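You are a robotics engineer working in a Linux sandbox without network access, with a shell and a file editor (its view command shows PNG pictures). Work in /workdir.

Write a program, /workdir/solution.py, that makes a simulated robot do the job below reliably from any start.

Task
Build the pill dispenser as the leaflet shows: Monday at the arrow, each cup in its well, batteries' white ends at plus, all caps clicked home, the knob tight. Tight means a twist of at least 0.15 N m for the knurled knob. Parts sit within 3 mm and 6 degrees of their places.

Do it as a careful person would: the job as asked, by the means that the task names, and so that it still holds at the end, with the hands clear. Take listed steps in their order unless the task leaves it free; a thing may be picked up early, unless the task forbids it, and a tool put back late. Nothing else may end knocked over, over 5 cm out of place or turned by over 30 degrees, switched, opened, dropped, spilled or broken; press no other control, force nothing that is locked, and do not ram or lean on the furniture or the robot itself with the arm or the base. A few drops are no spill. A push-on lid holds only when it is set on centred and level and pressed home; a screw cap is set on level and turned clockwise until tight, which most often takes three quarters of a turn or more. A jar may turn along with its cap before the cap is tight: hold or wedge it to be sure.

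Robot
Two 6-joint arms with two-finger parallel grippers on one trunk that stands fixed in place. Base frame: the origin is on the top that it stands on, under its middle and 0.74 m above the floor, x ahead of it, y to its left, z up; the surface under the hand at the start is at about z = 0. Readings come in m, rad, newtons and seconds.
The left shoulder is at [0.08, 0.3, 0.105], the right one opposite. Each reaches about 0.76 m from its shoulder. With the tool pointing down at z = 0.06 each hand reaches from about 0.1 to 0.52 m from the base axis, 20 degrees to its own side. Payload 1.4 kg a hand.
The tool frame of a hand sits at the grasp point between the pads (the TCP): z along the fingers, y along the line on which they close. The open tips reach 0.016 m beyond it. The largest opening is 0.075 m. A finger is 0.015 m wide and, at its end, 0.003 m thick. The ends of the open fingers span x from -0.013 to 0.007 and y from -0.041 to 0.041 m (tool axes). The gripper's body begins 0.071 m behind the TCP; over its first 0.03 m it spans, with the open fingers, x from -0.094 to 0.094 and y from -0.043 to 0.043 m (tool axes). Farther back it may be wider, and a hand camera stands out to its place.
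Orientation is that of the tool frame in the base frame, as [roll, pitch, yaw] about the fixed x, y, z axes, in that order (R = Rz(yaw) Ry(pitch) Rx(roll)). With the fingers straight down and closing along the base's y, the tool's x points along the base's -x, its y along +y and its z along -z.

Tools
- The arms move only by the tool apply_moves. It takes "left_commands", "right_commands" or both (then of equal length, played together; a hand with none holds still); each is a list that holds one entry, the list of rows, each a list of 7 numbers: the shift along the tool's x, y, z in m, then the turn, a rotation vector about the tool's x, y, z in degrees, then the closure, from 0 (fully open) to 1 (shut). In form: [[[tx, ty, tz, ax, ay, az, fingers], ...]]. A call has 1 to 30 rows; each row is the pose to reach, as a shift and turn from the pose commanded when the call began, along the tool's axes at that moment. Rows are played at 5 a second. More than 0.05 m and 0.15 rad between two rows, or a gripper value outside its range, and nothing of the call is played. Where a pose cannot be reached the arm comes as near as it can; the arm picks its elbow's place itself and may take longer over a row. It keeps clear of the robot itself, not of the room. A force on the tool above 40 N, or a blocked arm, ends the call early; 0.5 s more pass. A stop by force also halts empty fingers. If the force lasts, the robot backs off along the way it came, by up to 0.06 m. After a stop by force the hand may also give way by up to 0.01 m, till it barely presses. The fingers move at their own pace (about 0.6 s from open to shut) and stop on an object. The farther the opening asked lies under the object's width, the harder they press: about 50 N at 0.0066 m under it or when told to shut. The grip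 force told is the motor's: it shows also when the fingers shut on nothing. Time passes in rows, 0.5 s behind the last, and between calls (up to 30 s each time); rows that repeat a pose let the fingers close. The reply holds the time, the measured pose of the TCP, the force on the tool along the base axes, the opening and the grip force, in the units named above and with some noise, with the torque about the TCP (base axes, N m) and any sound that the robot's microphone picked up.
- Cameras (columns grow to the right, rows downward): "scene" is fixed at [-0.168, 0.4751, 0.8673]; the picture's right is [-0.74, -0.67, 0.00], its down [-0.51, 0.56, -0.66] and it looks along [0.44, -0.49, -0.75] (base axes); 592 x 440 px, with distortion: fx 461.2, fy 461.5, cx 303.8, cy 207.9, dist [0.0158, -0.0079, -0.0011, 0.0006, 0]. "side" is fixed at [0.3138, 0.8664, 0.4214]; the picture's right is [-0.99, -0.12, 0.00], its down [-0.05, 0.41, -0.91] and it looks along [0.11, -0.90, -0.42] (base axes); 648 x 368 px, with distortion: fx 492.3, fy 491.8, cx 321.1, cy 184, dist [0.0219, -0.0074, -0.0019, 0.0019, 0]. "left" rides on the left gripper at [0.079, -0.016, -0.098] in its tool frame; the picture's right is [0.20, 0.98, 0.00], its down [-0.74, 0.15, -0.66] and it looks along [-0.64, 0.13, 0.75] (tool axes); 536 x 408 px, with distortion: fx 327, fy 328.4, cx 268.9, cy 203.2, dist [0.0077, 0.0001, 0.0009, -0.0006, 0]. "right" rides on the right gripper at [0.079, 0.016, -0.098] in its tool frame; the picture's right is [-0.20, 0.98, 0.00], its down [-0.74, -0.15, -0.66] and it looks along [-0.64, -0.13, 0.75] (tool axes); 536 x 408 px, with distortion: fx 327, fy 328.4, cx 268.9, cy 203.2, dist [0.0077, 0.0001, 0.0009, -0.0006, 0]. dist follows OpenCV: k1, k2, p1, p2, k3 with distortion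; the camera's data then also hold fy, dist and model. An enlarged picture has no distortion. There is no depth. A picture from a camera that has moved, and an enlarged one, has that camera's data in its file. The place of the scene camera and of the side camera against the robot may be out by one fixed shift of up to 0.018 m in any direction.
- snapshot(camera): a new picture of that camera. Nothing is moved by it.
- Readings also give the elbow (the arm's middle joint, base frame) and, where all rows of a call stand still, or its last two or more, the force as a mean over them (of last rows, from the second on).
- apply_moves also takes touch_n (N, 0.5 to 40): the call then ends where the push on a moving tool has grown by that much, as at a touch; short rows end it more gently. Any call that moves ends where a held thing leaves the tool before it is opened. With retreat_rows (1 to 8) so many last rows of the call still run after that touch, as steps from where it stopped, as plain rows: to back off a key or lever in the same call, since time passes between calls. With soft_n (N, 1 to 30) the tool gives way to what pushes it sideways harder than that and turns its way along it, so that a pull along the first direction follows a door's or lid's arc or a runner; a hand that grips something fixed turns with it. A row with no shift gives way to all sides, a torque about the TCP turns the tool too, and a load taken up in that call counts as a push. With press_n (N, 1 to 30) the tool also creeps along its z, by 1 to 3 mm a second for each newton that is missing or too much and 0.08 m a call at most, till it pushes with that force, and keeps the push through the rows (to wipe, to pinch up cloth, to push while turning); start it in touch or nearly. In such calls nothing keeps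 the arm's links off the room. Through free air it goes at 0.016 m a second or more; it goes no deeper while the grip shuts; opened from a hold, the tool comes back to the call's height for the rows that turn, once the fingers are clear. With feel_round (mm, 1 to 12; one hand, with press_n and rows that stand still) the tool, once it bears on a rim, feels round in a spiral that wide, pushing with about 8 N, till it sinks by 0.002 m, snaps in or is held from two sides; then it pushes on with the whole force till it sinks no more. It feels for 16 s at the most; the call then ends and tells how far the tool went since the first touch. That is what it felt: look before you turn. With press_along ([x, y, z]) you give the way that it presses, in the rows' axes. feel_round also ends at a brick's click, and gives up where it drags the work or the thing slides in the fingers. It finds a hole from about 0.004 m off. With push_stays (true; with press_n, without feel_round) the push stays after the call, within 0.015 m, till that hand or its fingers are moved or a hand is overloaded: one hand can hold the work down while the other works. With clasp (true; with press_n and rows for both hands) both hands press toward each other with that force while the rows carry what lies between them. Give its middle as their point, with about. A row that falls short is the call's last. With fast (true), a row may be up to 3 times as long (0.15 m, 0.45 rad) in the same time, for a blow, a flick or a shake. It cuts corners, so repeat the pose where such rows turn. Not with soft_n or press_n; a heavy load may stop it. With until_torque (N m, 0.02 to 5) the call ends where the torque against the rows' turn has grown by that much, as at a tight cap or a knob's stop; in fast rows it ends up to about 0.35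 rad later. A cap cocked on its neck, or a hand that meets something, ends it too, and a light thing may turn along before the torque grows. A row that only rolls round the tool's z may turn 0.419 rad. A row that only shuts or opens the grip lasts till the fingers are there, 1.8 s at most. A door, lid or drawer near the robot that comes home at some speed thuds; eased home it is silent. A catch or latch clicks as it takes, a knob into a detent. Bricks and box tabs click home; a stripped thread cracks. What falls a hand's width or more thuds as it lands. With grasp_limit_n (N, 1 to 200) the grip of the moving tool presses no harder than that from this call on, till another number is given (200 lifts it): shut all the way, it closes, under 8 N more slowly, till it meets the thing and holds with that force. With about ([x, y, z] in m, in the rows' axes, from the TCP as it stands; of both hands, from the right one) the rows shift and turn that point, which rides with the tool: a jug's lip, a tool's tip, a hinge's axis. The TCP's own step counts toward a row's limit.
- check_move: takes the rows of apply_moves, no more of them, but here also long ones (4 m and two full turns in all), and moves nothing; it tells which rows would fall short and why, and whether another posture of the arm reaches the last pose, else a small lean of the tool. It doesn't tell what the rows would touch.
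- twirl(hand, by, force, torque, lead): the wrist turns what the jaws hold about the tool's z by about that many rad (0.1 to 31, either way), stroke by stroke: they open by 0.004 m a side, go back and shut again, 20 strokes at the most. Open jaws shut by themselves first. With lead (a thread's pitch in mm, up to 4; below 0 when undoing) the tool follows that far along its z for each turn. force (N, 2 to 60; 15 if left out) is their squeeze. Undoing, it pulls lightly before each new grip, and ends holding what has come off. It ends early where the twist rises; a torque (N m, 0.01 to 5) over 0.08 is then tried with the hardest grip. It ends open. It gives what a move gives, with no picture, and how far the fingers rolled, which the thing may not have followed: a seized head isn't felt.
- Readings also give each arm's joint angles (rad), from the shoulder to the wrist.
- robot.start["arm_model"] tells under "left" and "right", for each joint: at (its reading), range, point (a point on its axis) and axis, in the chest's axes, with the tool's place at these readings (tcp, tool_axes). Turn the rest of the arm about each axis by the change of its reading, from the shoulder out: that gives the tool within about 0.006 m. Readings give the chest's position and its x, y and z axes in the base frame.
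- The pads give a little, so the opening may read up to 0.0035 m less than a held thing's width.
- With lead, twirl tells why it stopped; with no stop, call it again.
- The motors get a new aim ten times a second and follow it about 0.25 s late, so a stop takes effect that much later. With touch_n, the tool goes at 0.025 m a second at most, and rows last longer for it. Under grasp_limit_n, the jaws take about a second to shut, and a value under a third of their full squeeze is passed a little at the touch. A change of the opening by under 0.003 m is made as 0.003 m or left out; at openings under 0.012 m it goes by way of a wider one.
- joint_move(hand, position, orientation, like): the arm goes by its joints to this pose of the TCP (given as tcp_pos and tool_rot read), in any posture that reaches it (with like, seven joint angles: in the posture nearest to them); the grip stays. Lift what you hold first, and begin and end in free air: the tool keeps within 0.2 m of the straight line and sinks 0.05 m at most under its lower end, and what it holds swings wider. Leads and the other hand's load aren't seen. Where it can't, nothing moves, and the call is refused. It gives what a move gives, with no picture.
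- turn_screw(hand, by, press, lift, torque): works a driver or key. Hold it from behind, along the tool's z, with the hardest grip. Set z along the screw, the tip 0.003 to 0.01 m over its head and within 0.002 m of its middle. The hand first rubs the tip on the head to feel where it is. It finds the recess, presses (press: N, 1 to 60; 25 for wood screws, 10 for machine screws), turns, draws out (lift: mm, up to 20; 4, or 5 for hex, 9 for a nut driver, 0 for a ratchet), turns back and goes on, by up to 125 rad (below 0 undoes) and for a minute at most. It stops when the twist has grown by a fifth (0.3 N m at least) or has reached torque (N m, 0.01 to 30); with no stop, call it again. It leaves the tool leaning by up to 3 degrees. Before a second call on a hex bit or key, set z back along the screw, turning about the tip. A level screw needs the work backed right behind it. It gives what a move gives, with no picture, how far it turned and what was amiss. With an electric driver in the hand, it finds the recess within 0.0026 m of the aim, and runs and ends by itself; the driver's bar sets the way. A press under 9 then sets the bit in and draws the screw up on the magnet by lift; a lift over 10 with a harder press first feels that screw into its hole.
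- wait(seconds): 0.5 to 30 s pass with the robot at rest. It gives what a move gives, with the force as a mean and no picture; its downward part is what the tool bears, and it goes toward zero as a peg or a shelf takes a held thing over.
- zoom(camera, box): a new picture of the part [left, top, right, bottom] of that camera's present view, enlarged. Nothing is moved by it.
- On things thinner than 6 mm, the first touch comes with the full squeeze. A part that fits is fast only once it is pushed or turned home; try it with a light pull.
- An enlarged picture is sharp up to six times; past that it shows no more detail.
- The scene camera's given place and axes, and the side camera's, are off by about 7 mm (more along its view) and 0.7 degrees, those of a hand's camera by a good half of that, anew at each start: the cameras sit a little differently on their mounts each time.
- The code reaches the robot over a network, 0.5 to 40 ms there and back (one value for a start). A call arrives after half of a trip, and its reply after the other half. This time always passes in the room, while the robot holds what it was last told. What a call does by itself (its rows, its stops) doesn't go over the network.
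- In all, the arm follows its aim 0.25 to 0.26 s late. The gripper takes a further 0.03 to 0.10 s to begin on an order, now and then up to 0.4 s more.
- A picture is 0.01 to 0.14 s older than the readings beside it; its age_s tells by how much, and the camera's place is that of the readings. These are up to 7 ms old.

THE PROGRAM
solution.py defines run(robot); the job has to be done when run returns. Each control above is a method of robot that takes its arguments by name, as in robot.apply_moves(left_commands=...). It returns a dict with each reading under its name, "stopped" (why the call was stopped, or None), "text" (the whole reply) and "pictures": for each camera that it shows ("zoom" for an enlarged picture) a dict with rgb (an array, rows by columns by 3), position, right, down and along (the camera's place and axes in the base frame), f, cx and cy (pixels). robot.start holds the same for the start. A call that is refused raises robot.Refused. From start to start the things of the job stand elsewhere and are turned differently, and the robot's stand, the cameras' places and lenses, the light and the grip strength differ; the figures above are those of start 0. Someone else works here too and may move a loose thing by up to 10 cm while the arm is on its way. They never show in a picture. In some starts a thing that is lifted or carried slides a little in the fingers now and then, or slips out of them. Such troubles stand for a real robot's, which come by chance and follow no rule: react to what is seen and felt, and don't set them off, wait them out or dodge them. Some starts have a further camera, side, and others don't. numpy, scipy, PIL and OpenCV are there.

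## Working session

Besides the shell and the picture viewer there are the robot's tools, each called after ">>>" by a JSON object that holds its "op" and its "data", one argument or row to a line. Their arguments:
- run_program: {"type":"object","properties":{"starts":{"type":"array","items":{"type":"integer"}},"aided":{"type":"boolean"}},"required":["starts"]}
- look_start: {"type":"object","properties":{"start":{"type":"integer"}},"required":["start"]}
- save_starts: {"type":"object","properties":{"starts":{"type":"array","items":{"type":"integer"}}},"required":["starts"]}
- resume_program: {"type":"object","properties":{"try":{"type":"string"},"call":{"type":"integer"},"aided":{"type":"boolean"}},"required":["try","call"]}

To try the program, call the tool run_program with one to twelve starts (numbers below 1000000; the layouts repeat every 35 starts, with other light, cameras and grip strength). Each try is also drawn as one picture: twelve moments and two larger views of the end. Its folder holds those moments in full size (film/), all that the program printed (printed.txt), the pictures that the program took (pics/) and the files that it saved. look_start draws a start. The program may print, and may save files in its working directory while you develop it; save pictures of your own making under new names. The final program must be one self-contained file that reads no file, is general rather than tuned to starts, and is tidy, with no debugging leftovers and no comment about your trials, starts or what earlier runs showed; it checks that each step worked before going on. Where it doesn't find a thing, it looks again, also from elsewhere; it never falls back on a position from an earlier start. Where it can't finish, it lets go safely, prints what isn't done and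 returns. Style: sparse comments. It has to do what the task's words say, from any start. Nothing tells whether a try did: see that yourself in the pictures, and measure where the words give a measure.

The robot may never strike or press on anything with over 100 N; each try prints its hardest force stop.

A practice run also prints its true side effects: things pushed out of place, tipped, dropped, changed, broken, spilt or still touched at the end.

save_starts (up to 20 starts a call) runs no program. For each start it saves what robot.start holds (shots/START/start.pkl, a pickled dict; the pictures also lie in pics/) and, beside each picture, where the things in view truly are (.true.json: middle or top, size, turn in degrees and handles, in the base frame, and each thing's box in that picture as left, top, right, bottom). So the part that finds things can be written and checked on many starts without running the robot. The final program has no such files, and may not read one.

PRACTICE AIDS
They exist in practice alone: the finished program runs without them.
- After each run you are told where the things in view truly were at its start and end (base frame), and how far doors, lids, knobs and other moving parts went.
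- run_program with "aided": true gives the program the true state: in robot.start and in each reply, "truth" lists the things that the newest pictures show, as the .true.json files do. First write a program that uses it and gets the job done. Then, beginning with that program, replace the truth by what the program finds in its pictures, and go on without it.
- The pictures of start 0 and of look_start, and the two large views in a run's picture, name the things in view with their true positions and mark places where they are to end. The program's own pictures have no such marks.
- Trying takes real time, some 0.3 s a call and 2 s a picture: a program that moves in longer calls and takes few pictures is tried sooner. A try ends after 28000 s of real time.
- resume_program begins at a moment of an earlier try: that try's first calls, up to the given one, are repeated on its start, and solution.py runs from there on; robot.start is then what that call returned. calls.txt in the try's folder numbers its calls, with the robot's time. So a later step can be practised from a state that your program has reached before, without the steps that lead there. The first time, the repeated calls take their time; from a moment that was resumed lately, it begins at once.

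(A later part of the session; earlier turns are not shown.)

```bash
cd /workdir; cat src/60_plan.py
```

```text
# ---------------------------------------------------------------- planning

YAWS = np.arange(36) * 10 * DEG
TILTS = np.array([-36, -28, -20, -10, 0, 6, 12, 20, 28, 36, 44, 52]) * DEG
PINCH = np.array([0, 0, 0.011])  # where the pads meet a part, in the tool frame
MARGIN = 0.02
HOVER = 0.045
SPINDLE = 0.1


def grasps(part):
    """Poses of the tool on a part, by yaw and tilt."""
    G = tool((0, 0, 0), YAWS[:, None], TILTS)
    height = part.tip + 5 * MM + 3 * MM * abs(np.sin(TILTS))
    return shift(z=height) @ G @ shift(*-PINCH)


def opening(part, spare=22 * MM):
    return min(part.width + (min(spare, 11 * MM) if part.carrier else spare), OPEN)


def makeshift_grasps(part):
    """Yields grips that only do for moving a part: poses of the tool, their costs, the opening and the width held."""
    sides = [(90, part.width, part.length), (0, part.length, part.width)] if part.ways else [(0, part.width, part.width)]
    for (side, width, length), skew in itertools.product(sides, (0, -10, 10, -20, 20, -40, 40) if part.ways else (0,)):
        slope, reach = np.tan(abs(skew) * DEG), length / 2 - 8 * MM
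        gap = width * np.hypot(1, slope) + 12 * MM * slope + 11 * MM
        if gap > OPEN + MM or width / 2 * slope > length / 2 - 2 * MM:
            continue
        yaws = side * DEG + np.array([0, np.pi]) if part.ways else YAWS
        offsets = (0, -reach, reach) if part.length > part.width and reach > 0 else (0,)
        leans = np.array([0, -1, 1]) * min(15 * DEG, 9 * MM / gap) * (part.radius < 0.06)
        yaw, offset, tilt, lean = (a.ravel() for a in np.meshgrid(yaws, offsets, TILTS, leans))
        height = np.maximum(part.tip, (gap / 2 + 3 * MM) * abs(lean)) + 5 * MM + 3 * MM * abs(np.sin(tilt))
        G = flat(0, 0, yaw, height) @ tool(vector(offset, 0, 0), skew * DEG, tilt) @ frame(rx(lean)) @ shift(*-PINCH)
        yield G, 0.4 * slope + 8 * abs(offset) + abs(lean) + tilt ** 2, min(gap, OPEN), width


class Planner:
    """Knows where things are, and finds grips, views and ways that keep clear of them."""

    def __init__(self, robot):
        self.robot = robot
        self.arms = [Arm(robot, 'left'), Arm(robot, 'right')]
        self.base, self.parts = leaflet_steps()
        self.cover, self.washer, self.knob = self.parts[-4:-1]
        self.stand = self.washer.carrier = washer_stand()
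        self.bench, self.room = None, MOUNTINGS
        self.random = np.random.default_rng(0)

    def other(self, arm):
        return self.arms[arm is self.arms[0]]

    def holder(self, part):
        return next((arm for arm in self.arms if arm.load is part), None)

    def things(self, without=()):
        """The solids of all that is known to stand on the table."""
        left_out = [*without, *(arm.load for arm in self.arms if arm.load)]
        known = [p for p in [self.base, self.stand, *self.parts] if p.pose is not None and not p.on(*left_out)]
        return [solid for part in known for solid in placed(part.solids, part.pose)]

    def whole(self, part):
        """The solids of a part and of all that is on it."""
        if part is self.washer.carrier:
            return part.solids + placed(self.washer.solids, shift(z=STAND))
        return part.solids + [s for p in self.parts if p.home and p.host is part for s in placed(self.whole(p), p.place)]

    def obstacles(self, without=()):
        return self.room + self.things(without)

    def headroom(self, arm, q):
        """How far the hand and its load are above the heights at which moved things might stand."""
        centres, radii = arm.balls(q, OPEN, self.load_balls(arm))
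        spindle = 0 if self.base.place is None else norm((centres - self.base.pose[:3, 3])[..., :2]) - radii
        return (centres[..., 2] - radii - np.clip(SPINDLE + 0.11 - spindle, 0.06, SPINDLE + 0.005)).min(-1)

    def clearance(self, arm, q, gap, solids, load=None, other=None, berth=0.022):
        """The least distance of an arm and its load from the solids, itself and the other arm."""
        centres, radii = arm.balls(q, gap, load)
        least = distance_to(solids, centres, 0.09) - radii
        least[..., -9] = 1
        least[..., BULK] = np.minimum(least, centres[..., 2] - radii)[..., BULK]
        other_arm = self.other(arm)
        far, sizes = other_arm.balls(other_arm.q if other is None else other, OPEN)
        if abs(far[:, 1] - centres[..., 1].mean()).min() < 0.7:
            apart = np.sqrt(np.maximum((centres ** 2).sum(-1)[..., None] + (far ** 2).sum(-1) - 2 * centres @ far.T, 0))
            least = np.minimum(least, (apart - sizes).min(-1) - radii - berth)
        own = norm(centres[..., :-9, None, :] - centres[..., None, -9:-7, :]).min(-1) - radii[:-9] - 0.03
        return np.minimum(least.min(-1), own.min(-1))

    @staticmethod
    def load_balls(arm):
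        return None if arm.load is None else np.c_[apply(arm.grip, arm.load.balls[:, :3]), arm.load.balls[:, 3]]

    def route(self, arm, goal, gap):
        """Corners, in joint space, of a short way to the goal."""
        ends = np.array([arm.aim, goal])
        clear = partial(self.clearance, arm, gap=gap, solids=self.obstacles() + BERTH, load=self.load_balls(arm))
        end_poses, end_room, end_height = arm.pose_at(ends), clear(ends), self.headroom(arm, ends)

        def passable(a, b):
            q = arm.rows_to(b, a, step=0.015)
            away = arm.pose_at(q)[:, None, :3, 3] - end_poses[:, :3, 3]
            high = self.headroom(arm, q) >= np.minimum((end_height + 0.7 * norm(away[..., :2])).min(1) - 0.012, 0)
            return (high.all() and np.isfinite(arm.reluctance(arm.pose_at(q[norm(away[:, 0]) > 0.02]))).all()
                    and (clear(q) >= np.minimum((end_room + 0.2 * norm(away)).min(1), MARGIN) - 3 * MM).all())

        if passable(*ends):
            return [goal]
        lifts = np.array([[0, 0, 0, 0, 0, 0], [0, 0, -0.1, 0, 0, 0], [0, 0, -0.2, 0, 0, 0], [0, -0.1, -0.1, 0, 0, 0]])
        raised = arm.joints_for(shift(z=np.array([0, 0.02, 0.04, 0.07])[:, None]) @ end_poses)
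        raised = (raised[..., None, :] + lifts).reshape(-1, 6)[2 * len(lifts):]
        folded = vector(np.linspace(ends[0, 0], goal[0], 3)[:, None], [-0.2, -0.55], [1.7, 1.9], 1.35, np.pi / 2, 0)
        for boldness in (0.3, 0.6, 1.0, 1.4, 1.8):
            share = np.clip(self.random.uniform(-0.4, 1.4, (500, 1)), 0, 1)
            q = ends[0] + share * (goal - ends[0]) + self.random.normal(0, boldness, (500, 6)) * [0.15, 0.3, 0.3, 0.25, 0.06, 0.3]
            q = np.r_[raised, folded.reshape(-1, 6), q]
            q = q[(arm.room(q) > 0.04) & (skeleton(arm.side, q)[1][:, 2, 2] < -0.5)]
            nodes = np.r_[ends, q[(clear(q) > 0.75 * MARGIN) & (self.headroom(arm, q) > 0)][:70]]
            lengths = norm((nodes[:, None] - nodes) * [1, 1, 1, 0.8, 0.8, 0.3]) + 0.1
            lengths[0, 1] = lengths[1, 0] = np.inf
            tried = set()
            for _ in range(150):
                before = shortest_path(lengths, indices=0, return_predecessors=True)[1]
                way = [1]
                while way[-1] > 0:
                    way.append(before[way[-1]])
                if way[-1] < 0:
                    break
                for a, b in zip(way, way[1:]):
                    if (a, b) not in tried and not passable(nodes[b], nodes[a]):
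                        lengths[a, b] = lengths[b, a] = np.inf
                        break
                    tried.add((a, b))
                else:
                    return nodes[way[-2::-1]]
        raise NoWay('no clear way')

    def above(self, arm, T, least, gap):
        """The lowest pose over T, at least that far up, that has headroom; else the best that the arm reaches."""
        heights = least + np.arange(-4, 12) * 0.008
        poses = shift(z=heights) @ T
        q = arm.joints_for(poses)
        fine = (arm.room(q) > 0.03) & np.isfinite(arm.reluctance(poses))
        if not fine.any():
            raise NoWay('out of reach')
        heights, poses, q = heights[fine], poses[fine], q[fine]
        clear = self.clearance(arm, q, gap, self.obstacles() + BERTH, self.load_balls(arm))
        merit = 10 * np.minimum(heights, least) + 4 * np.minimum(clear, 0.004) + np.minimum(self.headroom(arm, q), 0.004)
        return poses[merit.argmax()]

    def travel(self, arm, T, gap=None):
        for _ in range(5):
            corners = [arm.aim, *self.route(arm, arm.joints_for(T), max(arm.gap, gap or 0))]
            rows = np.concatenate([[*arm.rows_to(b, a), b] for a, b in zip(corners, corners[1:])])
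            checked = rows[np.unique(np.linspace(0, len(rows) - 1, 30).round().astype(int))]
            refused = [row for row in arm.refusals(checked, gap) if row >= min(2, len(checked) - 1)]
            if not refused:
                arm.play(rows, gap)
                if arm.cut_short:
                    raise Trouble('stopped on the way')
                return
            arm.shunned.append((arm.pose_at(checked[refused[0]]), np.inf))
        raise NoWay('no way past the robot itself')

    def rest_pose(self, arm):
        """Folded, and turned as far from the work as the room allows."""
        heading = arm.side * np.arange(0 if self.bench is None else 70, -21, -10) * DEG
        T = tool(arm.foot + vector(0.25 * np.cos(heading), 0.25 * np.sin(heading), 0.17), heading, 15 * DEG)
        room = self.clearance(arm, arm.joints_for(T), OPEN, self.room)
        return T[np.argmax(np.minimum(room, 0.03))]

    def rest(self, arm):
        T = self.rest_pose(arm)
        if norm(between(arm.pose, T)[:3]) > 0.03:
            self.travel(arm, T)

    def give_way(self, arm):
        self.rest(self.other(arm))

    def effort(self, arm, T, lift, gap, solids, berth=0.022):
        """How awkward it is to come down from `lift` to each of the poses T; inf where the arm can't."""
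        q = arm.joints_for(shift(z=np.array([0, 0.4, 1])[:, None] * lift) @ T.reshape(-1, 4, 4))
        room, cost = arm.room(q).min(0), np.full(q.shape[1], np.inf)
        ok = np.flatnonzero(room > 0.045)
        if len(ok):
            other = self.other(arm)
            clear = self.clearance(arm, q[:, ok], gap, solids, None, other.joints_for(self.rest_pose(other)), berth).min(0)
            centres, radii = arm.balls(q[:, ok], gap)
            near = (distance_to(BERTH, centres, 0.08) - radii)[..., :-9].min((0, 2))
            cramp = np.maximum(q[0, ok, 2] - 2.0, 0) + 25 * np.maximum(0.015 - near, 0)
            cost[ok] = np.where(clear > 0, 0.06 / room[ok] + 0.003 / (abs(clear) + 0.002) + cramp, np.inf)
        return cost.reshape(T.shape[:-2]) + arm.reluctance(T)

    def permits(self, arm, T, lift, gap):
        """Asks the robot whether it would come down to T and push there; a pose that it refuses is shunned."""
        q = arm.joints_for(shift(z=np.array([1, 0.66, 0.33, 0]) * lift) @ T)
        rows = np.r_[np.linspace(arm.aim, q[0], 20), q[1:], q[-1:] + arm.give(q[-1], 3)]
        if max(arm.refusals(rows, gap), default=0) < 19:
            return True
        arm.shunned.append((T, np.inf))
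        return False

    def grip_costs(self, part, pose, lift, spare):
        """Costs by arm, yaw and tilt of holding the part at this pose."""
        costs = np.full((2, len(YAWS), len(TILTS)), np.inf)
        yaws = np.arange(9, 45, 36 // (part.ways or 36)) % 36
        T, solids = pose @ grasps(part)[yaws], self.obstacles([part])
        for k, arm in enumerate(self.arms):
            costs[k, yaws] = self.effort(arm, T, lift, opening(part, spare), solids) + 2.5 * (TILTS - 4 * DEG) ** 2
        return costs

    @staticmethod
    def lift_over(part):
        """How far above its seat a part has to come in."""
        threaded = not part.seat[:2, 3].any()
        return SPINDLE + 0.014 - part.seat[2, 3] if threaded else HOVER

    @staticmethod
    def seat_grip(part, seat):
        """Where the part is let go: fingers that reach below it can't bring it all the way down."""
        return seat @ shift(z=max(2 * MM - part.tip, 0))

    def seat_costs(self, part):
        costs = self.grip_costs(part, self.seat_grip(part, part.host.pose @ part.seat), self.lift_over(part), 8 * MM)
        return np.max([np.roll(costs, k, 1) for k in range(-3, 4)], 0) if part is self.knob else costs

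    def free_spots(self, part):
        """Places on the table where the part can be put down for a new grip, the roomiest near its seat first."""
        spots = vector(*np.meshgrid(np.arange(0.12, 0.5, 0.025), np.arange(-0.6, 0.6, 0.025)), 0.006).reshape(-1, 3)
        room = distance_to(self.obstacles([part]) + BERTH, spots, part.radius + 0.06) - part.radius
        cost = norm(spots - part.host.pose[:3, 3]) + 0.5 * norm(spots - part.pose[:3, 3]) - 4 * room
        chosen = []
        for spot in spots[np.argsort(cost)][room[np.argsort(cost)] > 0.018]:
            if all(norm(spot - earlier) > 0.06 for earlier in chosen):
                chosen.append(spot)
        return chosen[:16]

    def cheapest_move(self, part):
        """The arm, its grip and where the part goes: onto its seat if one grip will do, else onto a free spot."""
        holder = self.holder(part)
        if holder:
            taking = np.full((2, len(YAWS), len(TILTS)), np.inf)
            taking[holder.choice] = 0
        else:
            taking = self.grip_costs(part, part.pose, HOVER, 22 * MM)
        placing = self.seat_costs(part)
        steps = np.arange(0, 36, 36 // (part.turns or 36))
        turned = np.array([np.roll(placing, -k, 1) for k in steps])
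        total = taking + turned
        k, arm, yaw, tilt = np.unravel_index(total.argmin(), total.shape)
        best = total.min(), arm, yaw, tilt, part.seat @ flat(0, 0, YAWS[steps[k]]), True
        if best[0] > 2.6:
            later = turned.min(0)
            turns = np.arange(0, 9 if part.ways == 4 else 36, 3 if part.ways else 36)
            for spot, turn in itertools.product(self.free_spots(part), turns):
                pose = flat(spot[0], spot[1], YAWS[turn])
                there = self.grip_costs(part, pose, HOVER, 22 * MM)
                for k in range(1 if part.ways else 36):
                    rolled = np.roll(there, -k, 1)
                    total = taking + rolled + (rolled + later).min() + 1.0
                    if total.min() < best[0]:
                        best = (total.min(), *np.unravel_index(total.argmin(), total.shape), pose @ flat(0, 0, YAWS[k]), False)
        cost, *choice, target, final = best
        if not np.isfinite(cost):
            raise NoWay('no grip reaches the ' + part.name)
        return tuple(choice), target, final

    def next_move(self, part):
        """The cheapest move that the robot permits: the arm, where the part goes and whether that is its seat."""
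        for _ in range(40):
            choice, target, final = self.cheapest_move(part)
            arm, G, gap = self.arms[choice[0]], grasps(part)[choice[1:]], opening(part)
            self.give_way(arm)
            end, lift = (self.seat_grip(part, part.host.pose @ target), self.lift_over(part)) if final else (target, HOVER)
            if (arm.load or self.permits(arm, part.pose @ G, HOVER, gap)) and self.permits(arm, end @ G, lift, gap):
                arm.choice = choice
                return arm, target, final
        raise NoWay('no grip reaches the ' + part.name)

    def makeshift_move(self, part):
        """The arm, the grip, its opening and its width for a part that lies too near the robot for a proper grip."""
        solids, options = [solid for solid in self.obstacles([part]) if solid not in FEET], []
        for arm, (G, costs, gap, width) in itertools.product(self.arms, makeshift_grasps(part)):
            costs = costs + self.effort(arm, part.pose @ G, 0.03, gap, solids, -0.01)
            options += [(cost, arm, pose, gap, width) for cost, pose in zip(costs, G) if np.isfinite(cost)]
        first = min(options, key=lambda option: option[0], default=[0, None])[1]
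        for _, arm, G, gap, width in sorted(options, key=lambda option: (option[1] is not first, option[0]))[:400]:
            self.give_way(arm)
            if self.permits(arm, part.pose @ G, 0.03, gap):
                return arm, G, gap, width
        raise NoWay('no grip reaches the ' + part.name)

    def resting_place(self, arm):
        """A pose on the table in which the arm can put its load down as it holds it."""
        part = arm.load
        spots = np.array(self.free_spots(part))
        poses = flat(spots[:, :1], spots[:, 1:2], YAWS)
        costs = self.effort(arm, poses @ inv(arm.grip), HOVER, opening(part), self.obstacles() + BERTH)
        costs += 0.05 * np.arange(len(spots))[:, None]
        if not np.isfinite(costs).any():
            raise NoWay('no place to put the ' + part.name + ' down')
        return poses[np.unravel_index(costs.argmin(), costs.shape)]

    def viewpoints(self, arm, point, distances, tilts=(-15, 0, 10, 20, 30), leans=(0,)):
        """Poses of the tool from which its camera looks at the point, and their costs."""
        yaw, tilt, lean, distance = (a.ravel() for a in np.meshgrid(np.arange(-100, 101, 20), tilts, leans, distances))
        T = tool((0, 0, 0), arm.heading(point) + yaw * DEG, tilt * DEG) @ frame(rx(lean * DEG))
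        camera = T @ arm.mount()
        T[:, :3, 3] = point - camera[:, :3, 3] - distance[:, None] * (camera[:, :3, :3] @ unit(np.array([0, -0.3, 1])))
        q = arm.joints_for(T)
        keep = (arm.room(q) > 0.06) & (abs(q[:, 0]) < 1.9) & (T[:, 0, 3] > 0.06)
        T, q, distance = T[keep], q[keep], distance[keep]
        if not len(T):
            return T, distance
        other = self.other(arm)
        keep = self.clearance(arm, q, OPEN, self.obstacles() + BERTH, self.load_balls(arm),
                              other.joints_for(self.rest_pose(other))) > MARGIN
        keep &= (self.headroom(arm, q) > 0) & np.isfinite(arm.reluctance(T))
        slant = 1 - unit(apply(T, arm.mount()[:3, 3]) - point)[:, 2]
        return T[keep], (5 * distance + 2 * slant + 0.05 / arm.room(q))[keep]
```

```bash
cd /workdir; cat src/80_job.py
```

```text
# ---------------------------------------------------------------- the job

TIGHT = 0.25
PITCH = 1.25 * MM


class Handler(Searcher):
    """Picks parts up and puts them down."""

    def lower(self, arm, T, heights, free=False):
        """Steps down through these heights above T; tells whether it got through them untouched."""
        for height in heights:
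            short = arm.glide(shift(z=height) @ T, free=free)
            if free and short[2] < -5 * MM and not arm.cut_short:
                short = arm.glide(shift(z=height - 2 * MM) @ T, free=True) + 2 * MM
            if arm.cut_short or short[2] < (-5 if free else -3.2) * MM:
                return False
        return True

    def approach(self, arm, T, height):
        """Comes down through free air to that height above T."""
        start = (arm.pose - T)[2, 3] - height
        steps = np.r_[np.arange(start, 0.018, -0.025), [step for step in (0.009, 0.004) if step < start - MM], 0] + height
        if not self.lower(arm, T, steps, free=True):
            raise Trouble('something is in the way')

    @staticmethod
    def centre(arm, T, heights, tolerance):
        """Sinks in small steps, which keep the joints from sticking, till the tool is right over T."""
        for height in heights:
            if norm(arm.glide(shift(z=height) @ T, free=True)[:2]) < tolerance:
                break

    def rise(self, arm, least):
        """Goes straight up or, where the arm can't, lifts its shoulder."""
        try:
            arm.glide(self.above(arm, arm.pose, least, arm.gap))
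        except NoWay:
            arm.play(arm.rows_to(arm.q - [0, least / norm((arm.pose[:3, 3] - arm.foot)[:2]), 0, 0, 0, 0]))

    def sight_part(self, arm, part, mm, height):
        """Looks at a part that is to be gripped; returns its pose as this arm has to reckon with it."""
        thing = self.base if part.home else part.carrier or part
        guess = shift(z=height) @ thing.pose
        view = arm.view(thing.hull(guess, 3 * mm * MM + 4 * MM))
        degrees = 0.01 if not thing.turns else 1 if part is self.cover else mm
        fit = self.refit(arm, [view], thing, guess, mm, degrees, min(mm, 3))
        if fit.score < 0.28:
            raise Lost(thing)
        thing.place = levelled(fit.T, thing.place[2, 3])
        return shift(z=(fit.T - thing.place)[2, 3]) @ part.pose

    @staticmethod
    def shut(arm, part):
        arm.play([arm.q])
        arm.set_gap(0, grasp_limit_n=part.squeeze)
        if abs(arm.gap - part.width + 1.2 * MM) > 2.5 * MM:
            raise Trouble('missed the ' + part.name)

    def grasp(self, arm, part):
        gap, G = opening(part), grasps(part)[arm.choice[1:]]
        self.aimed = arm, part.pose @ G
        self.travel(arm, self.above(arm, part.pose @ G, HOVER, gap), gap)
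        pose = self.sight_part(arm, part, 6, 0)
        self.approach(arm, pose @ G, min(part.height - part.tip, 0.016) + 0.004)
        pose = self.sight_part(arm, part, 2.1, (pose - part.pose)[2, 3])
        self.approach(arm, pose @ G, 1.5 * MM)
        self.centre(arm, pose @ G, np.array([1, 0.5, 0]) * MM, 1 * MM)
        self.shut(arm, part)
        view = arm.view(part.hull(pose, 0.008))
        sideways = (inv(view.hand) @ pose)[1, 3]
        pose = shift(*-sideways * view.hand[:3, 1]) @ pose
        fit = self.refit(arm, [view], part, pose, 0.3, 0.01 if not part.turns else 0.7 if part is self.cover else 2, 0.3)
        arm.load, arm.grip, part.carrier = part, inv(view.hand) @ fit.T, None

    def put_down(self, arm, pose):
        part, T = arm.load, pose @ inv(arm.grip)
        self.travel(arm, self.above(arm, T, HOVER, arm.gap))
        self.approach(arm, T, 0.01)
        self.lower(arm, T, np.arange(7.5, -13, -2.5) * MM)
        part.place = levelled(arm.pose @ arm.grip)
        self.let_go(arm, 22 * MM)

    def let_go(self, arm, spare):
        arm.play([arm.q])
        part, arm.load = arm.load, None
        arm.set_gap(opening(part, spare))
        self.rise(arm, HOVER)

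    def fetch(self, part):
        """Takes a part in a grip that also does for its seat; returns the arm and the part's place on its host."""
        if part is self.cover and not self.holder(part):
            self.inspect(part)
        for _ in range(4):
            arm, target, final = self.next_move(part)
            if arm.load is None:
                self.grasp(arm, part)
                self.rise(arm, HOVER)
            if final:
                return arm, target
            self.put_down(arm, target)
        raise Trouble('no grip brings the ' + part.name + ' to its seat')

    def back_off(self):
        """Lifts both hands clear of what they were at."""
        for arm in self.arms:
            if arm.load and arm.load.home:
                arm.load = None
            if self.headroom(arm, arm.q) < 0:
                arm.play([arm.q], None if arm.load or arm.gap < 5 * MM else min(arm.gap + 8 * MM, OPEN))
                self.rise(arm, HOVER)


class Job(Handler):
    """Puts the parts together."""

    def sight_host(self, arm, views, host, guess, mm):
        """Fits what a part is built onto; returns its pose as this arm has to reckon with it."""
        fit = self.refit(arm, views, host, guess, mm, 1.5 if host is self.base else 3, 3 if mm > 2 else 1)
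        if fit.count < 40:
            return guess
        if fit.score < 0.25:
            raise Lost(self.base)
        if host is not self.base:
            play = (4.5 if host is not self.cover else 1) * DEG
            host.place = host.seat @ flat(0, 0, np.clip(yaw_of(inv(self.base.pose) @ fit.T), -play, play))
        self.base.place = levelled(fit.T if host is self.base else fit.T @ inv(host.place))
        return fit.T

    def sight_seat(self, arm, target, seat, mm):
        """Looks at the held part and its host; returns the seat's pose."""
        part = arm.load
        both = np.r_[part.hull(seat, 0.02), part.hull(arm.pose @ arm.grip, 0.005)]
        views = [arm.view()] + ([arm.view(both)] if part.radius < 0.05 else [])
        self.sight_grip(arm, views[-1])
        return self.sight_host(arm, views, part.host, levelled(seat, seat[2, 3]) @ inv(target), mm) @ target

    def insert(self, arm, target):
        """Brings the held part down into its seat; returns the seat's pose."""
        part = arm.load
        seat = part.host.pose @ target
        self.aimed = arm, self.seat_grip(part, seat) @ grasps(part)[arm.choice[1:]]
        self.travel(arm, self.above(arm, seat @ inv(arm.grip), self.lift_over(part), arm.gap))
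        seat = self.sight_seat(arm, target, seat, 4)
        # What a single camera misjudges is distance, so later tries go nearer and farther.
        for farther in np.array([0, 0, 1.8, -1.8, 3.5, -3.5]) * MM:
            self.approach(arm, seat @ inv(arm.grip), part.entry + 0.004)
            seat = self.sight_seat(arm, target, seat, 1.5)
            T = shift(*farther * unit(arm.pose[:2, 0])) @ seat @ inv(arm.grip)
            self.centre(arm, T, np.array([3, 2.5, 2, 1.5]) * MM + part.entry, 0.55 * MM)
            self.lower(arm, T, np.arange(part.entry - 1 * MM, part.proud - 7 * MM, -2.5 * MM))
            if part is self.cover and self.height_over(arm, seat) < 9 * MM:
                self.wiggle(arm, seat)
            if self.is_seated(arm, seat):
                seat = self.sight_seat(arm, target, seat, 1)
                if self.is_seated(arm, seat) and (not part.snaps or self.snap(arm)):
                    return seat
            arm.glide(shift(z=part.entry + 0.012) @ T)
        raise Trouble('the ' + part.name + " doesn't go in")

    def wiggle(self, arm, seat):
        """Turns the held part to and fro under a light push, so that its tab drops between the keys."""
        for turns in ((0, 4), (4, -4), (-4, 0)):
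            height = self.height_over(arm, seat) - 1 * MM
            arm.follow(seat @ flat(0, 0, np.linspace(*turns, 9) * DEG, height) @ inv(arm.grip), force=4)

    @staticmethod
    def height_over(arm, seat):
        return (inv(seat) @ arm.pose @ arm.grip)[2, 3]

    def is_seated(self, arm, seat):
        return self.height_over(arm, seat) < arm.load.proud + (3.5 if arm.load.snaps else 2.5) * MM

    def snap(self, arm):
        clicks = arm.clicks
        for force in (12, 18, 25, 32):
            arm.push(force)
            if arm.clicks > clicks:
                return True
        return False

    def fit_in(self, part):
        arm, target = self.fetch(part)
        seat = self.insert(arm, target)
        part.place, part.home = target, True
        if part is self.knob:
            part.place = target @ shift(z=part.proud)
        else:
            self.let_go(arm, 8 * MM)
        return arm, seat

    def tighten(self, knob):
        """Turns the knob home stroke by stroke, about the stud whatever the tool's tilt, till it twice resists."""
        arm = self.holder(knob)
        if not arm:
            costs = self.seat_costs(knob)
            choice = np.unravel_index(costs.argmin(), costs.shape)
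            arm, knob.place = self.arms[choice[0]], knob.seat @ shift(z=(knob.place - knob.seat)[2, 3])
            arm.choice = choice
            self.grasp(arm, knob)
        gap, held = opening(knob, 12 * MM), arm.pose @ arm.grip
        proud, turns = (knob.place - knob.seat)[2, 3], np.arange(-12, 13) * 0.12
        poses = levelled(held, held[2, 3] - proud) @ flat(0, 0, turns) @ inv(arm.grip)
        fine = np.isfinite(self.effort(arm, shift(z=proud) @ poses, 0.02, gap, self.obstacles()))
        low, high = 13 - np.argmin(np.r_[fine[12::-1], False]), 11 + np.argmin(np.r_[fine[12:], False])
        poses, stroke, stops = poses[min(low, 10):max(high, 14) + 1], poses[min(low, 10):12], 0
        for _ in range(70):
            before = arm.pose
            arm.follow(shift(z=proud) @ stroke[::-1], force=3, until_torque=TIGHT)
            proud = max(proud - PITCH * abs(yaw_of(arm.pose @ inv(before))) / (2 * np.pi), 0)
            knob.place, stops = knob.seat @ shift(z=proud), stops + 1 if arm.stopped else 0
            if stops == 2:
                return self.let_go(arm, 12 * MM)
            at = abs(yaw_of(poses @ inv(arm.pose))).argmin()
            arm.play([arm.q])
            arm.set_gap(gap)
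            arm.follow(shift(z=proud) @ poses[[*range(at, len(poses)), -1]], free=True)
            self.shut(arm, knob)
            stroke = poses[:-1]
        raise Trouble("the knob doesn't get tight")

    def locate(self, part):
        for thing in (self.base, part.carrier or part):
            if thing in self.lost or thing.place is None:
                self.find(thing)
                self.lost.discard(thing)
                if thing is self.base:
                    self.inspect(thing)

    def persist(self, step, part):
        """Does a step, and tries again from fresh looks where it fails."""
        for _ in range(6):
            try:
                self.aimed = None
                self.locate(part)
                return step(part)
            except Lost as lost:
                self.lost.add(lost.part)
                last = lost
            except Trouble as trouble:
                last = trouble
            if self.aimed:
                self.aimed[0].shunned.append((self.aimed[1], 0.5))
            self.note_trouble(last)
            self.back_off()
        raise last
```

```bash
cd /workdir; cat src/70_watch.py src/75_search.py
```

```text
# ---------------------------------------------------------------- looking

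class Watcher(Planner):
    """Keeps the places of things, and the arms' errors, up to date from pictures."""

    def __init__(self, robot):
        super().__init__(robot)
        self.album = []  # (arm, view) of the wide views so far
        self.marks = []  # (name, pose) of a large part for each spell in which it stood still
        self.sightings = []  # (arm, mark, joint angles, pose before the camera, doubt)

    def scenery(self, arm, part):
        """What may hide a part from this arm's camera."""
        held = [] if arm.load in (None, part) else placed(arm.load.solids, arm.pose @ arm.grip)
        return self.things([part]) + held + placed(LEAFLET, self.bench)

    def without_arms(self, view):
        for arm in self.arms:
            for centre, radius in zip(*arm.balls(arm.q, arm.gap)):
                if view.depth(centre) > 0.15:
                    view.hide(centre[None], 0.8 * radius)
        return view

    def learn(self):
        """Fits the arms' errors and the marks' poses to all sightings; returns how badly each one fits."""
        who, marks, q, seen, doubts = map(np.array, zip(*self.sightings))
        whiten = np.linalg.inv(np.linalg.cholesky(doubts))

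        def misses(x):
            poses, drifts = np.empty_like(seen), []
            for k, arm in enumerate(self.arms):
                bias = USUAL + SPREAD * x[17 * k:17 * k + 17]
                poses[who == k] = arm.pose_at(q[who == k], bias) @ arm.mount(bias) @ seen[who == k]
                drifts += list(arm.drift(bias) / (2.5 * MM))
            off = whiten @ between(flat(*x[34:].reshape(-1, 3)[marks].T), poses)[..., None]
            return np.r_[off.ravel(), x[:34], drifts]

        start = [(arm.bias - USUAL) / SPREAD for arm in self.arms] + [np.r_[T[:2, 3], yaw_of(T)] for _, T in self.marks]
        best = least_squares(misses, np.concatenate(start), method='lm', x_scale='jac', max_nfev=600)
        for k, arm in enumerate(self.arms):
            arm.bias = USUAL + SPREAD * best.x[17 * k:17 * k + 17]
        self.marks = [(name, flat(*x)) for (name, _), x in zip(self.marks, best.x[34:].reshape(-1, 3))]
        return norm(best.fun[:6 * len(q)].reshape(-1, 6))

    def note(self, arm, view, part, fit):
        """Takes a fit of a large part as a sighting; one that doesn't agree with the earlier ones starts a new spell."""
        spells = [k for k, (name, _) in enumerate(self.marks) if name == part.name]
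        doubt = fit.doubt + leeway(fit.T, view.hand, [0.4] * 3, [0.12] * 3)
        before = [a.bias for a in self.arms]
        for mark in spells[-1:] + [len(self.marks)]:
            marks = list(self.marks)
            self.marks += [(part.name, levelled(fit.T))] * (mark == len(marks))
            self.sightings.append((self.arms.index(arm), mark, view.q, inv(view.T) @ fit.T, doubt))
            self.misfit = self.learn()
            if self.misfit.max() < 6:
                part.place = self.marks[mark][1]
                return True
            self.sightings.pop()
            self.marks, self.arms[0].bias, self.arms[1].bias = marks, *before
        return False

    def calibrate(self, arm, mark, count):
        """Learns the errors of the arm's readings from several views of one large part."""
        self.give_way(arm)
        visited = []
        for _ in range(count + 4):
            T, cost = self.viewpoints(arm, apply(mark.pose, mark.corners.mean(0)), (0.22, 0.28, 0.35, 0.45), leans=(-20, 0, 20))
            if visited:
                apart = norm((arm.joints_for(T)[:, None] - visited) * [1, 1, 1, 1.5, 2, 0.7]).min(1)
                cost = cost - 2 * np.minimum(apart, 1.2)
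            self.travel(arm, T[cost.argmin()])
            picture = arm.view().picture
            visited.append(arm.q)
            if len(arm.finger_views) < 5:
                arm.find_fingers(picture)
            view = self.without_arms(arm.view_of(picture))
            self.album.append((arm, view))
            fit = self.relocate(arm, view, mark, 0.07 if len(visited) < 3 else 0.03)
            count -= fit.score > 0.5 and self.note(arm, view, mark, fit)
            if not count:
                return
        raise Trouble('the ' + mark.name + ' is not seen well enough')

    def relocate(self, arm, view, part, reach):
        solids, around = self.whole(part), self.scenery(arm, part)
        best = Fit([], solids, part.pose, np.eye(6))
        for _, T in slide(view, solids, part.pose @ flat(0, 0, np.array([0, -8, 8]) * DEG), reach, around, 2):
            doubt = leeway(T, view.T, [2] * 3, [5] * 3) + leeway(T, T, [20, 20, 10], [1, 1, 10])
            fit = Fit([view], solids, T, doubt, around, 14)
            best = max(best, Fit([view], solids, T, doubt, around, 8, fit.T), key=lambda fit: fit.score)
        return best

    def refit(self, arm, views, part, guess, mm, degrees, height=0.2):
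        """Fits a part that stands on the table or in its seat, about as far off its guessed place as that."""
        solids, around, view = self.whole(part), self.scenery(arm, part), views[0]
        doubt = leeway(guess, view.hand, [0.6] * 3, [0.25] * 3) + leeway(guess, guess, [mm, mm, height], [0.1, 0.1, degrees])
        starts = [guess]
        if mm > 2:
            turns = np.array([0, -1, 1])[:3 if degrees > 3 else 1] * degrees * DEG
            starts += [T for _, T in slide(view, solids, guess @ flat(0, 0, turns), 2.5 * mm * MM, around)]
        fits = [Fit(views, solids, guess, doubt, around, 12, start) for start in starts]
        return Fit(views, solids, guess, doubt, around, 6, max(fits, key=lambda fit: fit.score).T)

    def refit_grip(self, arm, view, mm, degrees):
        """Fits the held part in the hand."""
        part, around = arm.load, self.scenery(arm, arm.load)
        guess, pinch = view.hand @ arm.grip, view.hand @ shift(*PINCH)
        doubt = leeway(guess, pinch, [mm, 0.3, mm], [0.3, degrees, 0.3]) + leeway(guess, guess, [0] * 3, [0, 0, 0.5])
        starts = [guess]
        if mm > 1:
            swung = pinch @ frame(ry(np.array([0, -1, 1, -2, 2]) * degrees * DEG)) @ inv(pinch) @ guess
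            starts += [T for _, T in slide(view, part.solids, swung, 2.5 * mm * MM, around, 2)]
        fits = [Fit([view], part.solids, guess, doubt, around, 12, start) for start in starts]
        return Fit([view], part.solids, guess, doubt, around, 6, max(fits, key=lambda fit: fit.score).T)

    def sight_grip(self, arm, view):
        """Follows the held part in the fingers; a slide is believed only where the picture clearly shows it."""
        firm, slid = self.refit_grip(arm, view, 0.4, 0.5), self.refit_grip(arm, view, 3, 6)
        arm.grip = inv(view.hand) @ (slid if slid.score > max(firm.score + 0.15, 0.4) else firm).T

    def look_at(self, part):
        """A steep view of a part from a free hand."""
        middle, options = apply(part.pose, part.corners.mean(0)), []
        for arm in (arm for arm in self.arms if arm.load is None):
            T, cost = self.viewpoints(arm, middle, (0.22, 0.27, 0.33, 0.42), (-30, -15, 0, 15, 30), (-20, 0, 20))
            options += [(cost[k] + 0.2 * self.random.random(), arm, T[k]) for k in np.argsort(cost)[:3]]
        for _, arm, T in sorted(options, key=lambda option: option[0]):
            try:
                self.give_way(arm)
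                self.travel(arm, T, 0.004)
                return arm, self.without_arms(arm.view(part.hull(part.pose, 0.04)))
            except NoWay:
                continue
        raise NoWay('no view of the ' + part.name)

    def inspect(self, part):
        """Fixes the place of a large part; the cover's yaw shows in its window and tab alone."""
        arm, view = self.look_at(part)
        fit = self.relocate(arm, view, part, 0.045)
        if part is self.cover and fit.score > 0.25:
            turned = fit.T @ flat(0, 0, np.arange(0, 360, 4) * DEG)
            for vote, T in slide(view, window_and_tab(), turned, 4 * MM, placed(part.solids[:4], fit.T)):
                fit = self.refit(arm, [view], part, frame(T[:3, :3], fit.T[:3, 3]), 1.5, 3)
        if fit.score < 0.33:
            raise Lost(part)
        part.place = levelled(fit.T)



SURE, LIKELY = 0.5, 0.33


class Searcher(Watcher):
    """Finds things whose place is not known."""

    def __init__(self, robot):
        super().__init__(robot)
        self.lost = set()
        self.fixed_cameras = {camera: picture['rgb'].shape[1::-1] for camera, picture in robot.start['pictures'].items()
                              if camera in ('scene', 'side')}

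    def overview(self, camera):
        """A picture from a fixed camera."""
        reply = self.robot.zoom(camera=camera, box=[0, 0, *self.fixed_cameras[camera]])
        return self.without_arms(View(reply['pictures']['zoom']))

    def find_bench(self, view):
        """Places the bench by its leaflet, with slack for the fixed camera's error."""
        poses = flat(*np.meshgrid([0.42, 0.52, 0.62], np.arange(-0.5, 0.51, 0.1))).reshape(-1, 4, 4)
        fits = [Fit([view], LEAFLET, T, leeway(T, T, [30, 30, 0.2], [0.1, 0.1, 3]) + leeway(T, view.T, [5] * 3, [0.5] * 3),
                    reach=10) for _, T in slide(view, LEAFLET, poses, 0.08, keep=6)]
        best = max(fits, key=lambda fit: fit.score * np.sqrt(fit.count), default=None)
        if best is not None and best.score > 0.45:
            self.bench = levelled(best.T)
            self.room = MOUNTINGS + placed(BENCH, self.bench)
            self.room += [solid for y in (-0.03, 0.03) for solid in placed(LEAFLET, self.bench @ shift(-0.035, y))]

    def refit_bench(self):
        views = [view for view in self.past_views() if len(Edges(view, LEAFLET, self.bench)) > 25]
        doubt, T = leeway(self.bench, self.bench, [20, 20, 0.5], [0.05, 0.05, 2]), self.bench
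        for reach in (24, 16, 8):
            fit = Fit(views, LEAFLET, self.bench, doubt, reach=reach, start=T)
            T = fit.T
        if fit.score > 0.35:
            self.bench = levelled(T)
            self.room = MOUNTINGS + placed(BENCH, self.bench)

    def past_views(self):
        for arm, view in self.album:
            view.hand = arm.pose_at(view.q)
            view.T = view.hand @ arm.mount()
            yield view

    def table(self):
        """Points of the table on which parts may lie, and how likely each is to hold one."""
        grid = vector(*np.meshgrid(np.arange(-0.53, 0.15, 0.03), np.arange(-0.52, 0.57, 0.03)), 0.015).reshape(-1, 3)
        cells = apply(self.bench, grid)
        inner = (abs(grid[:, :2] - [-0.2, 0.02]) < [0.26, 0.47]).all(1)
        free = distance_to(MOUNTINGS + placed(BENCH, self.bench), cells, 0.01) > 0
        return cells[free], np.where(inner, 1.0, 0.25)[free]

    def shown(self, view, cells):
        """Which cells a view shows well."""
        sight_lines = cells + np.linspace(0.05, 0.6, 12)[:, None, None] * (view.eye - cells)
        free = distance_to(MOUNTINGS + placed(LEAFLET, self.bench), sight_lines, 0.02).min(0) > 0.005
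        return free & self.in_sight(view, apply(inv(view.T), cells), view.eye - cells) & view.shows(view.pixel(cells), 0)

    @staticmethod
    def in_sight(lens, local, away):
        share = (lens.f * local[..., :2] / np.maximum(local[..., 2:], 1e-3) + lens.centre) / lens.size
        beside_fingers = abs(share[..., 0] - 0.5) > 0.9 * (share[..., 1] - 0.25)
        return (abs(share - 0.5) < 0.44).all(-1) & beside_fingers & (norm(away) < 0.55) & (unit(away)[..., 2] > 0.5)

    def sweep(self, cells, weights):
        """Yields views from the free hands, each time of the weightiest cells that have not been seen yet."""
        closeness = np.exp(-(norm(cells[:, None] - cells) / 0.12) ** 2)
        arm = self.album[-1][0] if self.album else None
        while weights.sum() > 1:
            aim = (closeness @ weights * (weights > 0)).argmax()
            options = []
            for seer in (seer for seer in self.arms if seer.load is None):
                T, cost = self.viewpoints(seer, cells[aim], (0.25, 0.32, 0.4, 0.5), (-30, -15, 0, 15), (-20, 0, 20))
                if len(T):
                    camera = T @ seer.mount()
                    seen = self.in_sight(Camera(seer.lens, np.eye(4)), apply(inv(camera), cells), camera[:, None, :3, 3] - cells)
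                    cost = 0.3 * cost - seen @ weights / (closeness[aim] @ weights) + 0.15 * self.random.random(len(T))
                    options.append((cost.min() + 0.4 * (seer is not arm), seer, T[cost.argmin()]))
            weights = weights * (1 - 0.7 * closeness[aim])
            if options:
                _, arm, T = min(options, key=lambda option: option[0])
                try:
                    self.give_way(arm)
                    self.travel(arm, T, 0.004)
                except NoWay:
                    continue
                view = self.without_arms(arm.view())
                self.album.append((arm, view))
                weights = weights * ~self.shown(view, cells)
                yield view

    def examine(self, view, part, point):
        """Tries the part with its patch at that point; returns how well it fits, and its pose."""
        _, radius, middle = part.patch
        count = int(min(1500 * part.radius, 35) / part.turns) + 1 if part.turns else 1
        poses = flat(*point[:2], np.arange(count) / count * 2 * np.pi / max(part.turns, 1)) @ shift(*-middle[:2])
        solids, around, finds = self.whole(part), self.things([part]), [(0.0, None)]
        for vote, T in slide(view, solids, poses, 0.65 * radius, around, 2):
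            if vote > 0.15:
                doubt = leeway(T, T, [8, 8, 0.2], [0.1, 0.1, 6 * bool(part.turns) + 0.01])
                fit = Fit([view], solids, T, doubt + leeway(T, view.T, [1] * 3, [0.3] * 3), around, 6)
                whole = view.shows(view.pixel(apply(fit.T, part.corners))).mean()
                finds.append((fit.score * min(whole / 0.85, 1) * colour_match(view, part, fit.T), levelled(fit.T)))
        return max(finds, key=lambda find: find[0])

    def plausible(self, view, points, middle):
        """Whether these points are on free table, and nothing known stands between the camera and `middle`."""
        sight_line = middle + np.linspace(0.003, 0.3, 100)[:, None] * unit(view.eye - middle)
        points, solids = points * [1, 1, 0] + UP * 2 * MM, MOUNTINGS + placed(BENCH, self.bench) + self.things()
        on_bench = (abs(apply(inv(self.bench), middle)[:2] - [-0.2, 0.02]) < [0.38, 0.62]).all()
        return on_bench and (distance_to(solids, np.r_[points, sight_line], 0.01) > 0).all()

    def allot(self, finds, parts):
        """Shares the sites of the finds out among the parts so that they fit best in all; returns the least score."""
        sites, best = [], {}
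        for score, name, T, view in sorted(finds, key=lambda find: -find[0]):
            part = next((part for part in parts if part.name == name), None)
            if part and self.plausible(view, apply(T, 0.7 * part.balls[:, :3]), apply(T, part.patch[2])):
                near = [k for k, site in enumerate(sites) if norm(site - T[:2, 3]) < 0.028]
                sites += [] if near else [T[:2, 3]]
                best.setdefault((near[0] if near else len(sites) - 1, name), (score, T))
        table = np.array([[best.get((k, part.name), [0])[0] for k in range(len(sites) + len(parts))] for part in parts])
        rows, columns = linear_sum_assignment(table, maximize=True)
        for part, k in zip(parts, columns):
            part.place = best.get((k, part.name), (0, None))[1]
        return table[rows, columns].min()

    def spot(self, views, parts):
        """Looks for these parts in one view after the other; those that aren't found are left without a place."""
        groups = [[part for part in parts if (part.radius > 0.06) == large] for large in (True, False)]
        finds = []
        for view in views:
            least = 1
            for part in parts:
                part.place = None
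            for group in filter(None, groups):
                for name, part in {part.name: part for part in group}.items():
                    settled = [apply(T, part.patch[2]) for score, other, T, _ in finds if other == name and score > 0.65]
                    points = [p for p in patches(view, part.patch, 8) if self.plausible(view, p[None], p)
                              and all(norm(p - earlier) > 1.2 * part.patch[1] for earlier in settled)]
                    for point in points[:3] if part.radius < 0.06 or not settled else []:
                        score, T = self.examine(view, part, point)
                        finds += [(score, name, T, view)] * int(score > LIKELY)
                least = min(least, self.allot(finds, group))
            if least > SURE:
                break

    def find(self, part):
        """Looks for one part, first round its last place; failing that, for all loose parts afresh."""
        cells, weights = self.table()
        near = 0 if part.place is None else norm(cells - part.place[:3, 3]) < 0.12 + part.radius / 2
        overviews = map(self.overview, self.fixed_cameras if part is self.base else ())
        self.spot(itertools.chain(overviews, self.sweep(cells, 0.1 * weights + near)), [part])
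        if part.place is None and part is not self.base:
            self.spot(self.sweep(cells, weights), self.loose_parts())
        if part.place is None:
            raise Trouble(f'the {part.name} is not to be found')

    def loose_parts(self):
        return [part.carrier or part for part in self.parts if not part.home and not self.holder(part)]

    def survey(self):
        """Finds the bench and the base, learns the arms' errors there, and finds the parts."""
        for camera in [*self.fixed_cameras] * 2:
            if self.bench is None:
                self.find_bench(self.overview(camera))
            for arm in self.arms:
                self.rest(arm)
        if self.bench is None:
            raise Trouble('the leaflet is not to be found')
        self.find(self.base)
        for arm in self.arms:
            self.calibrate(arm, self.base, 6)
        views, (cells, weights) = list(self.past_views()), self.table()
        for view in views:
            weights = weights * (1 - 0.7 * self.shown(view, cells))
        self.spot(itertools.chain(views, self.sweep(cells, weights)), self.loose_parts())
        self.refit_bench()
```

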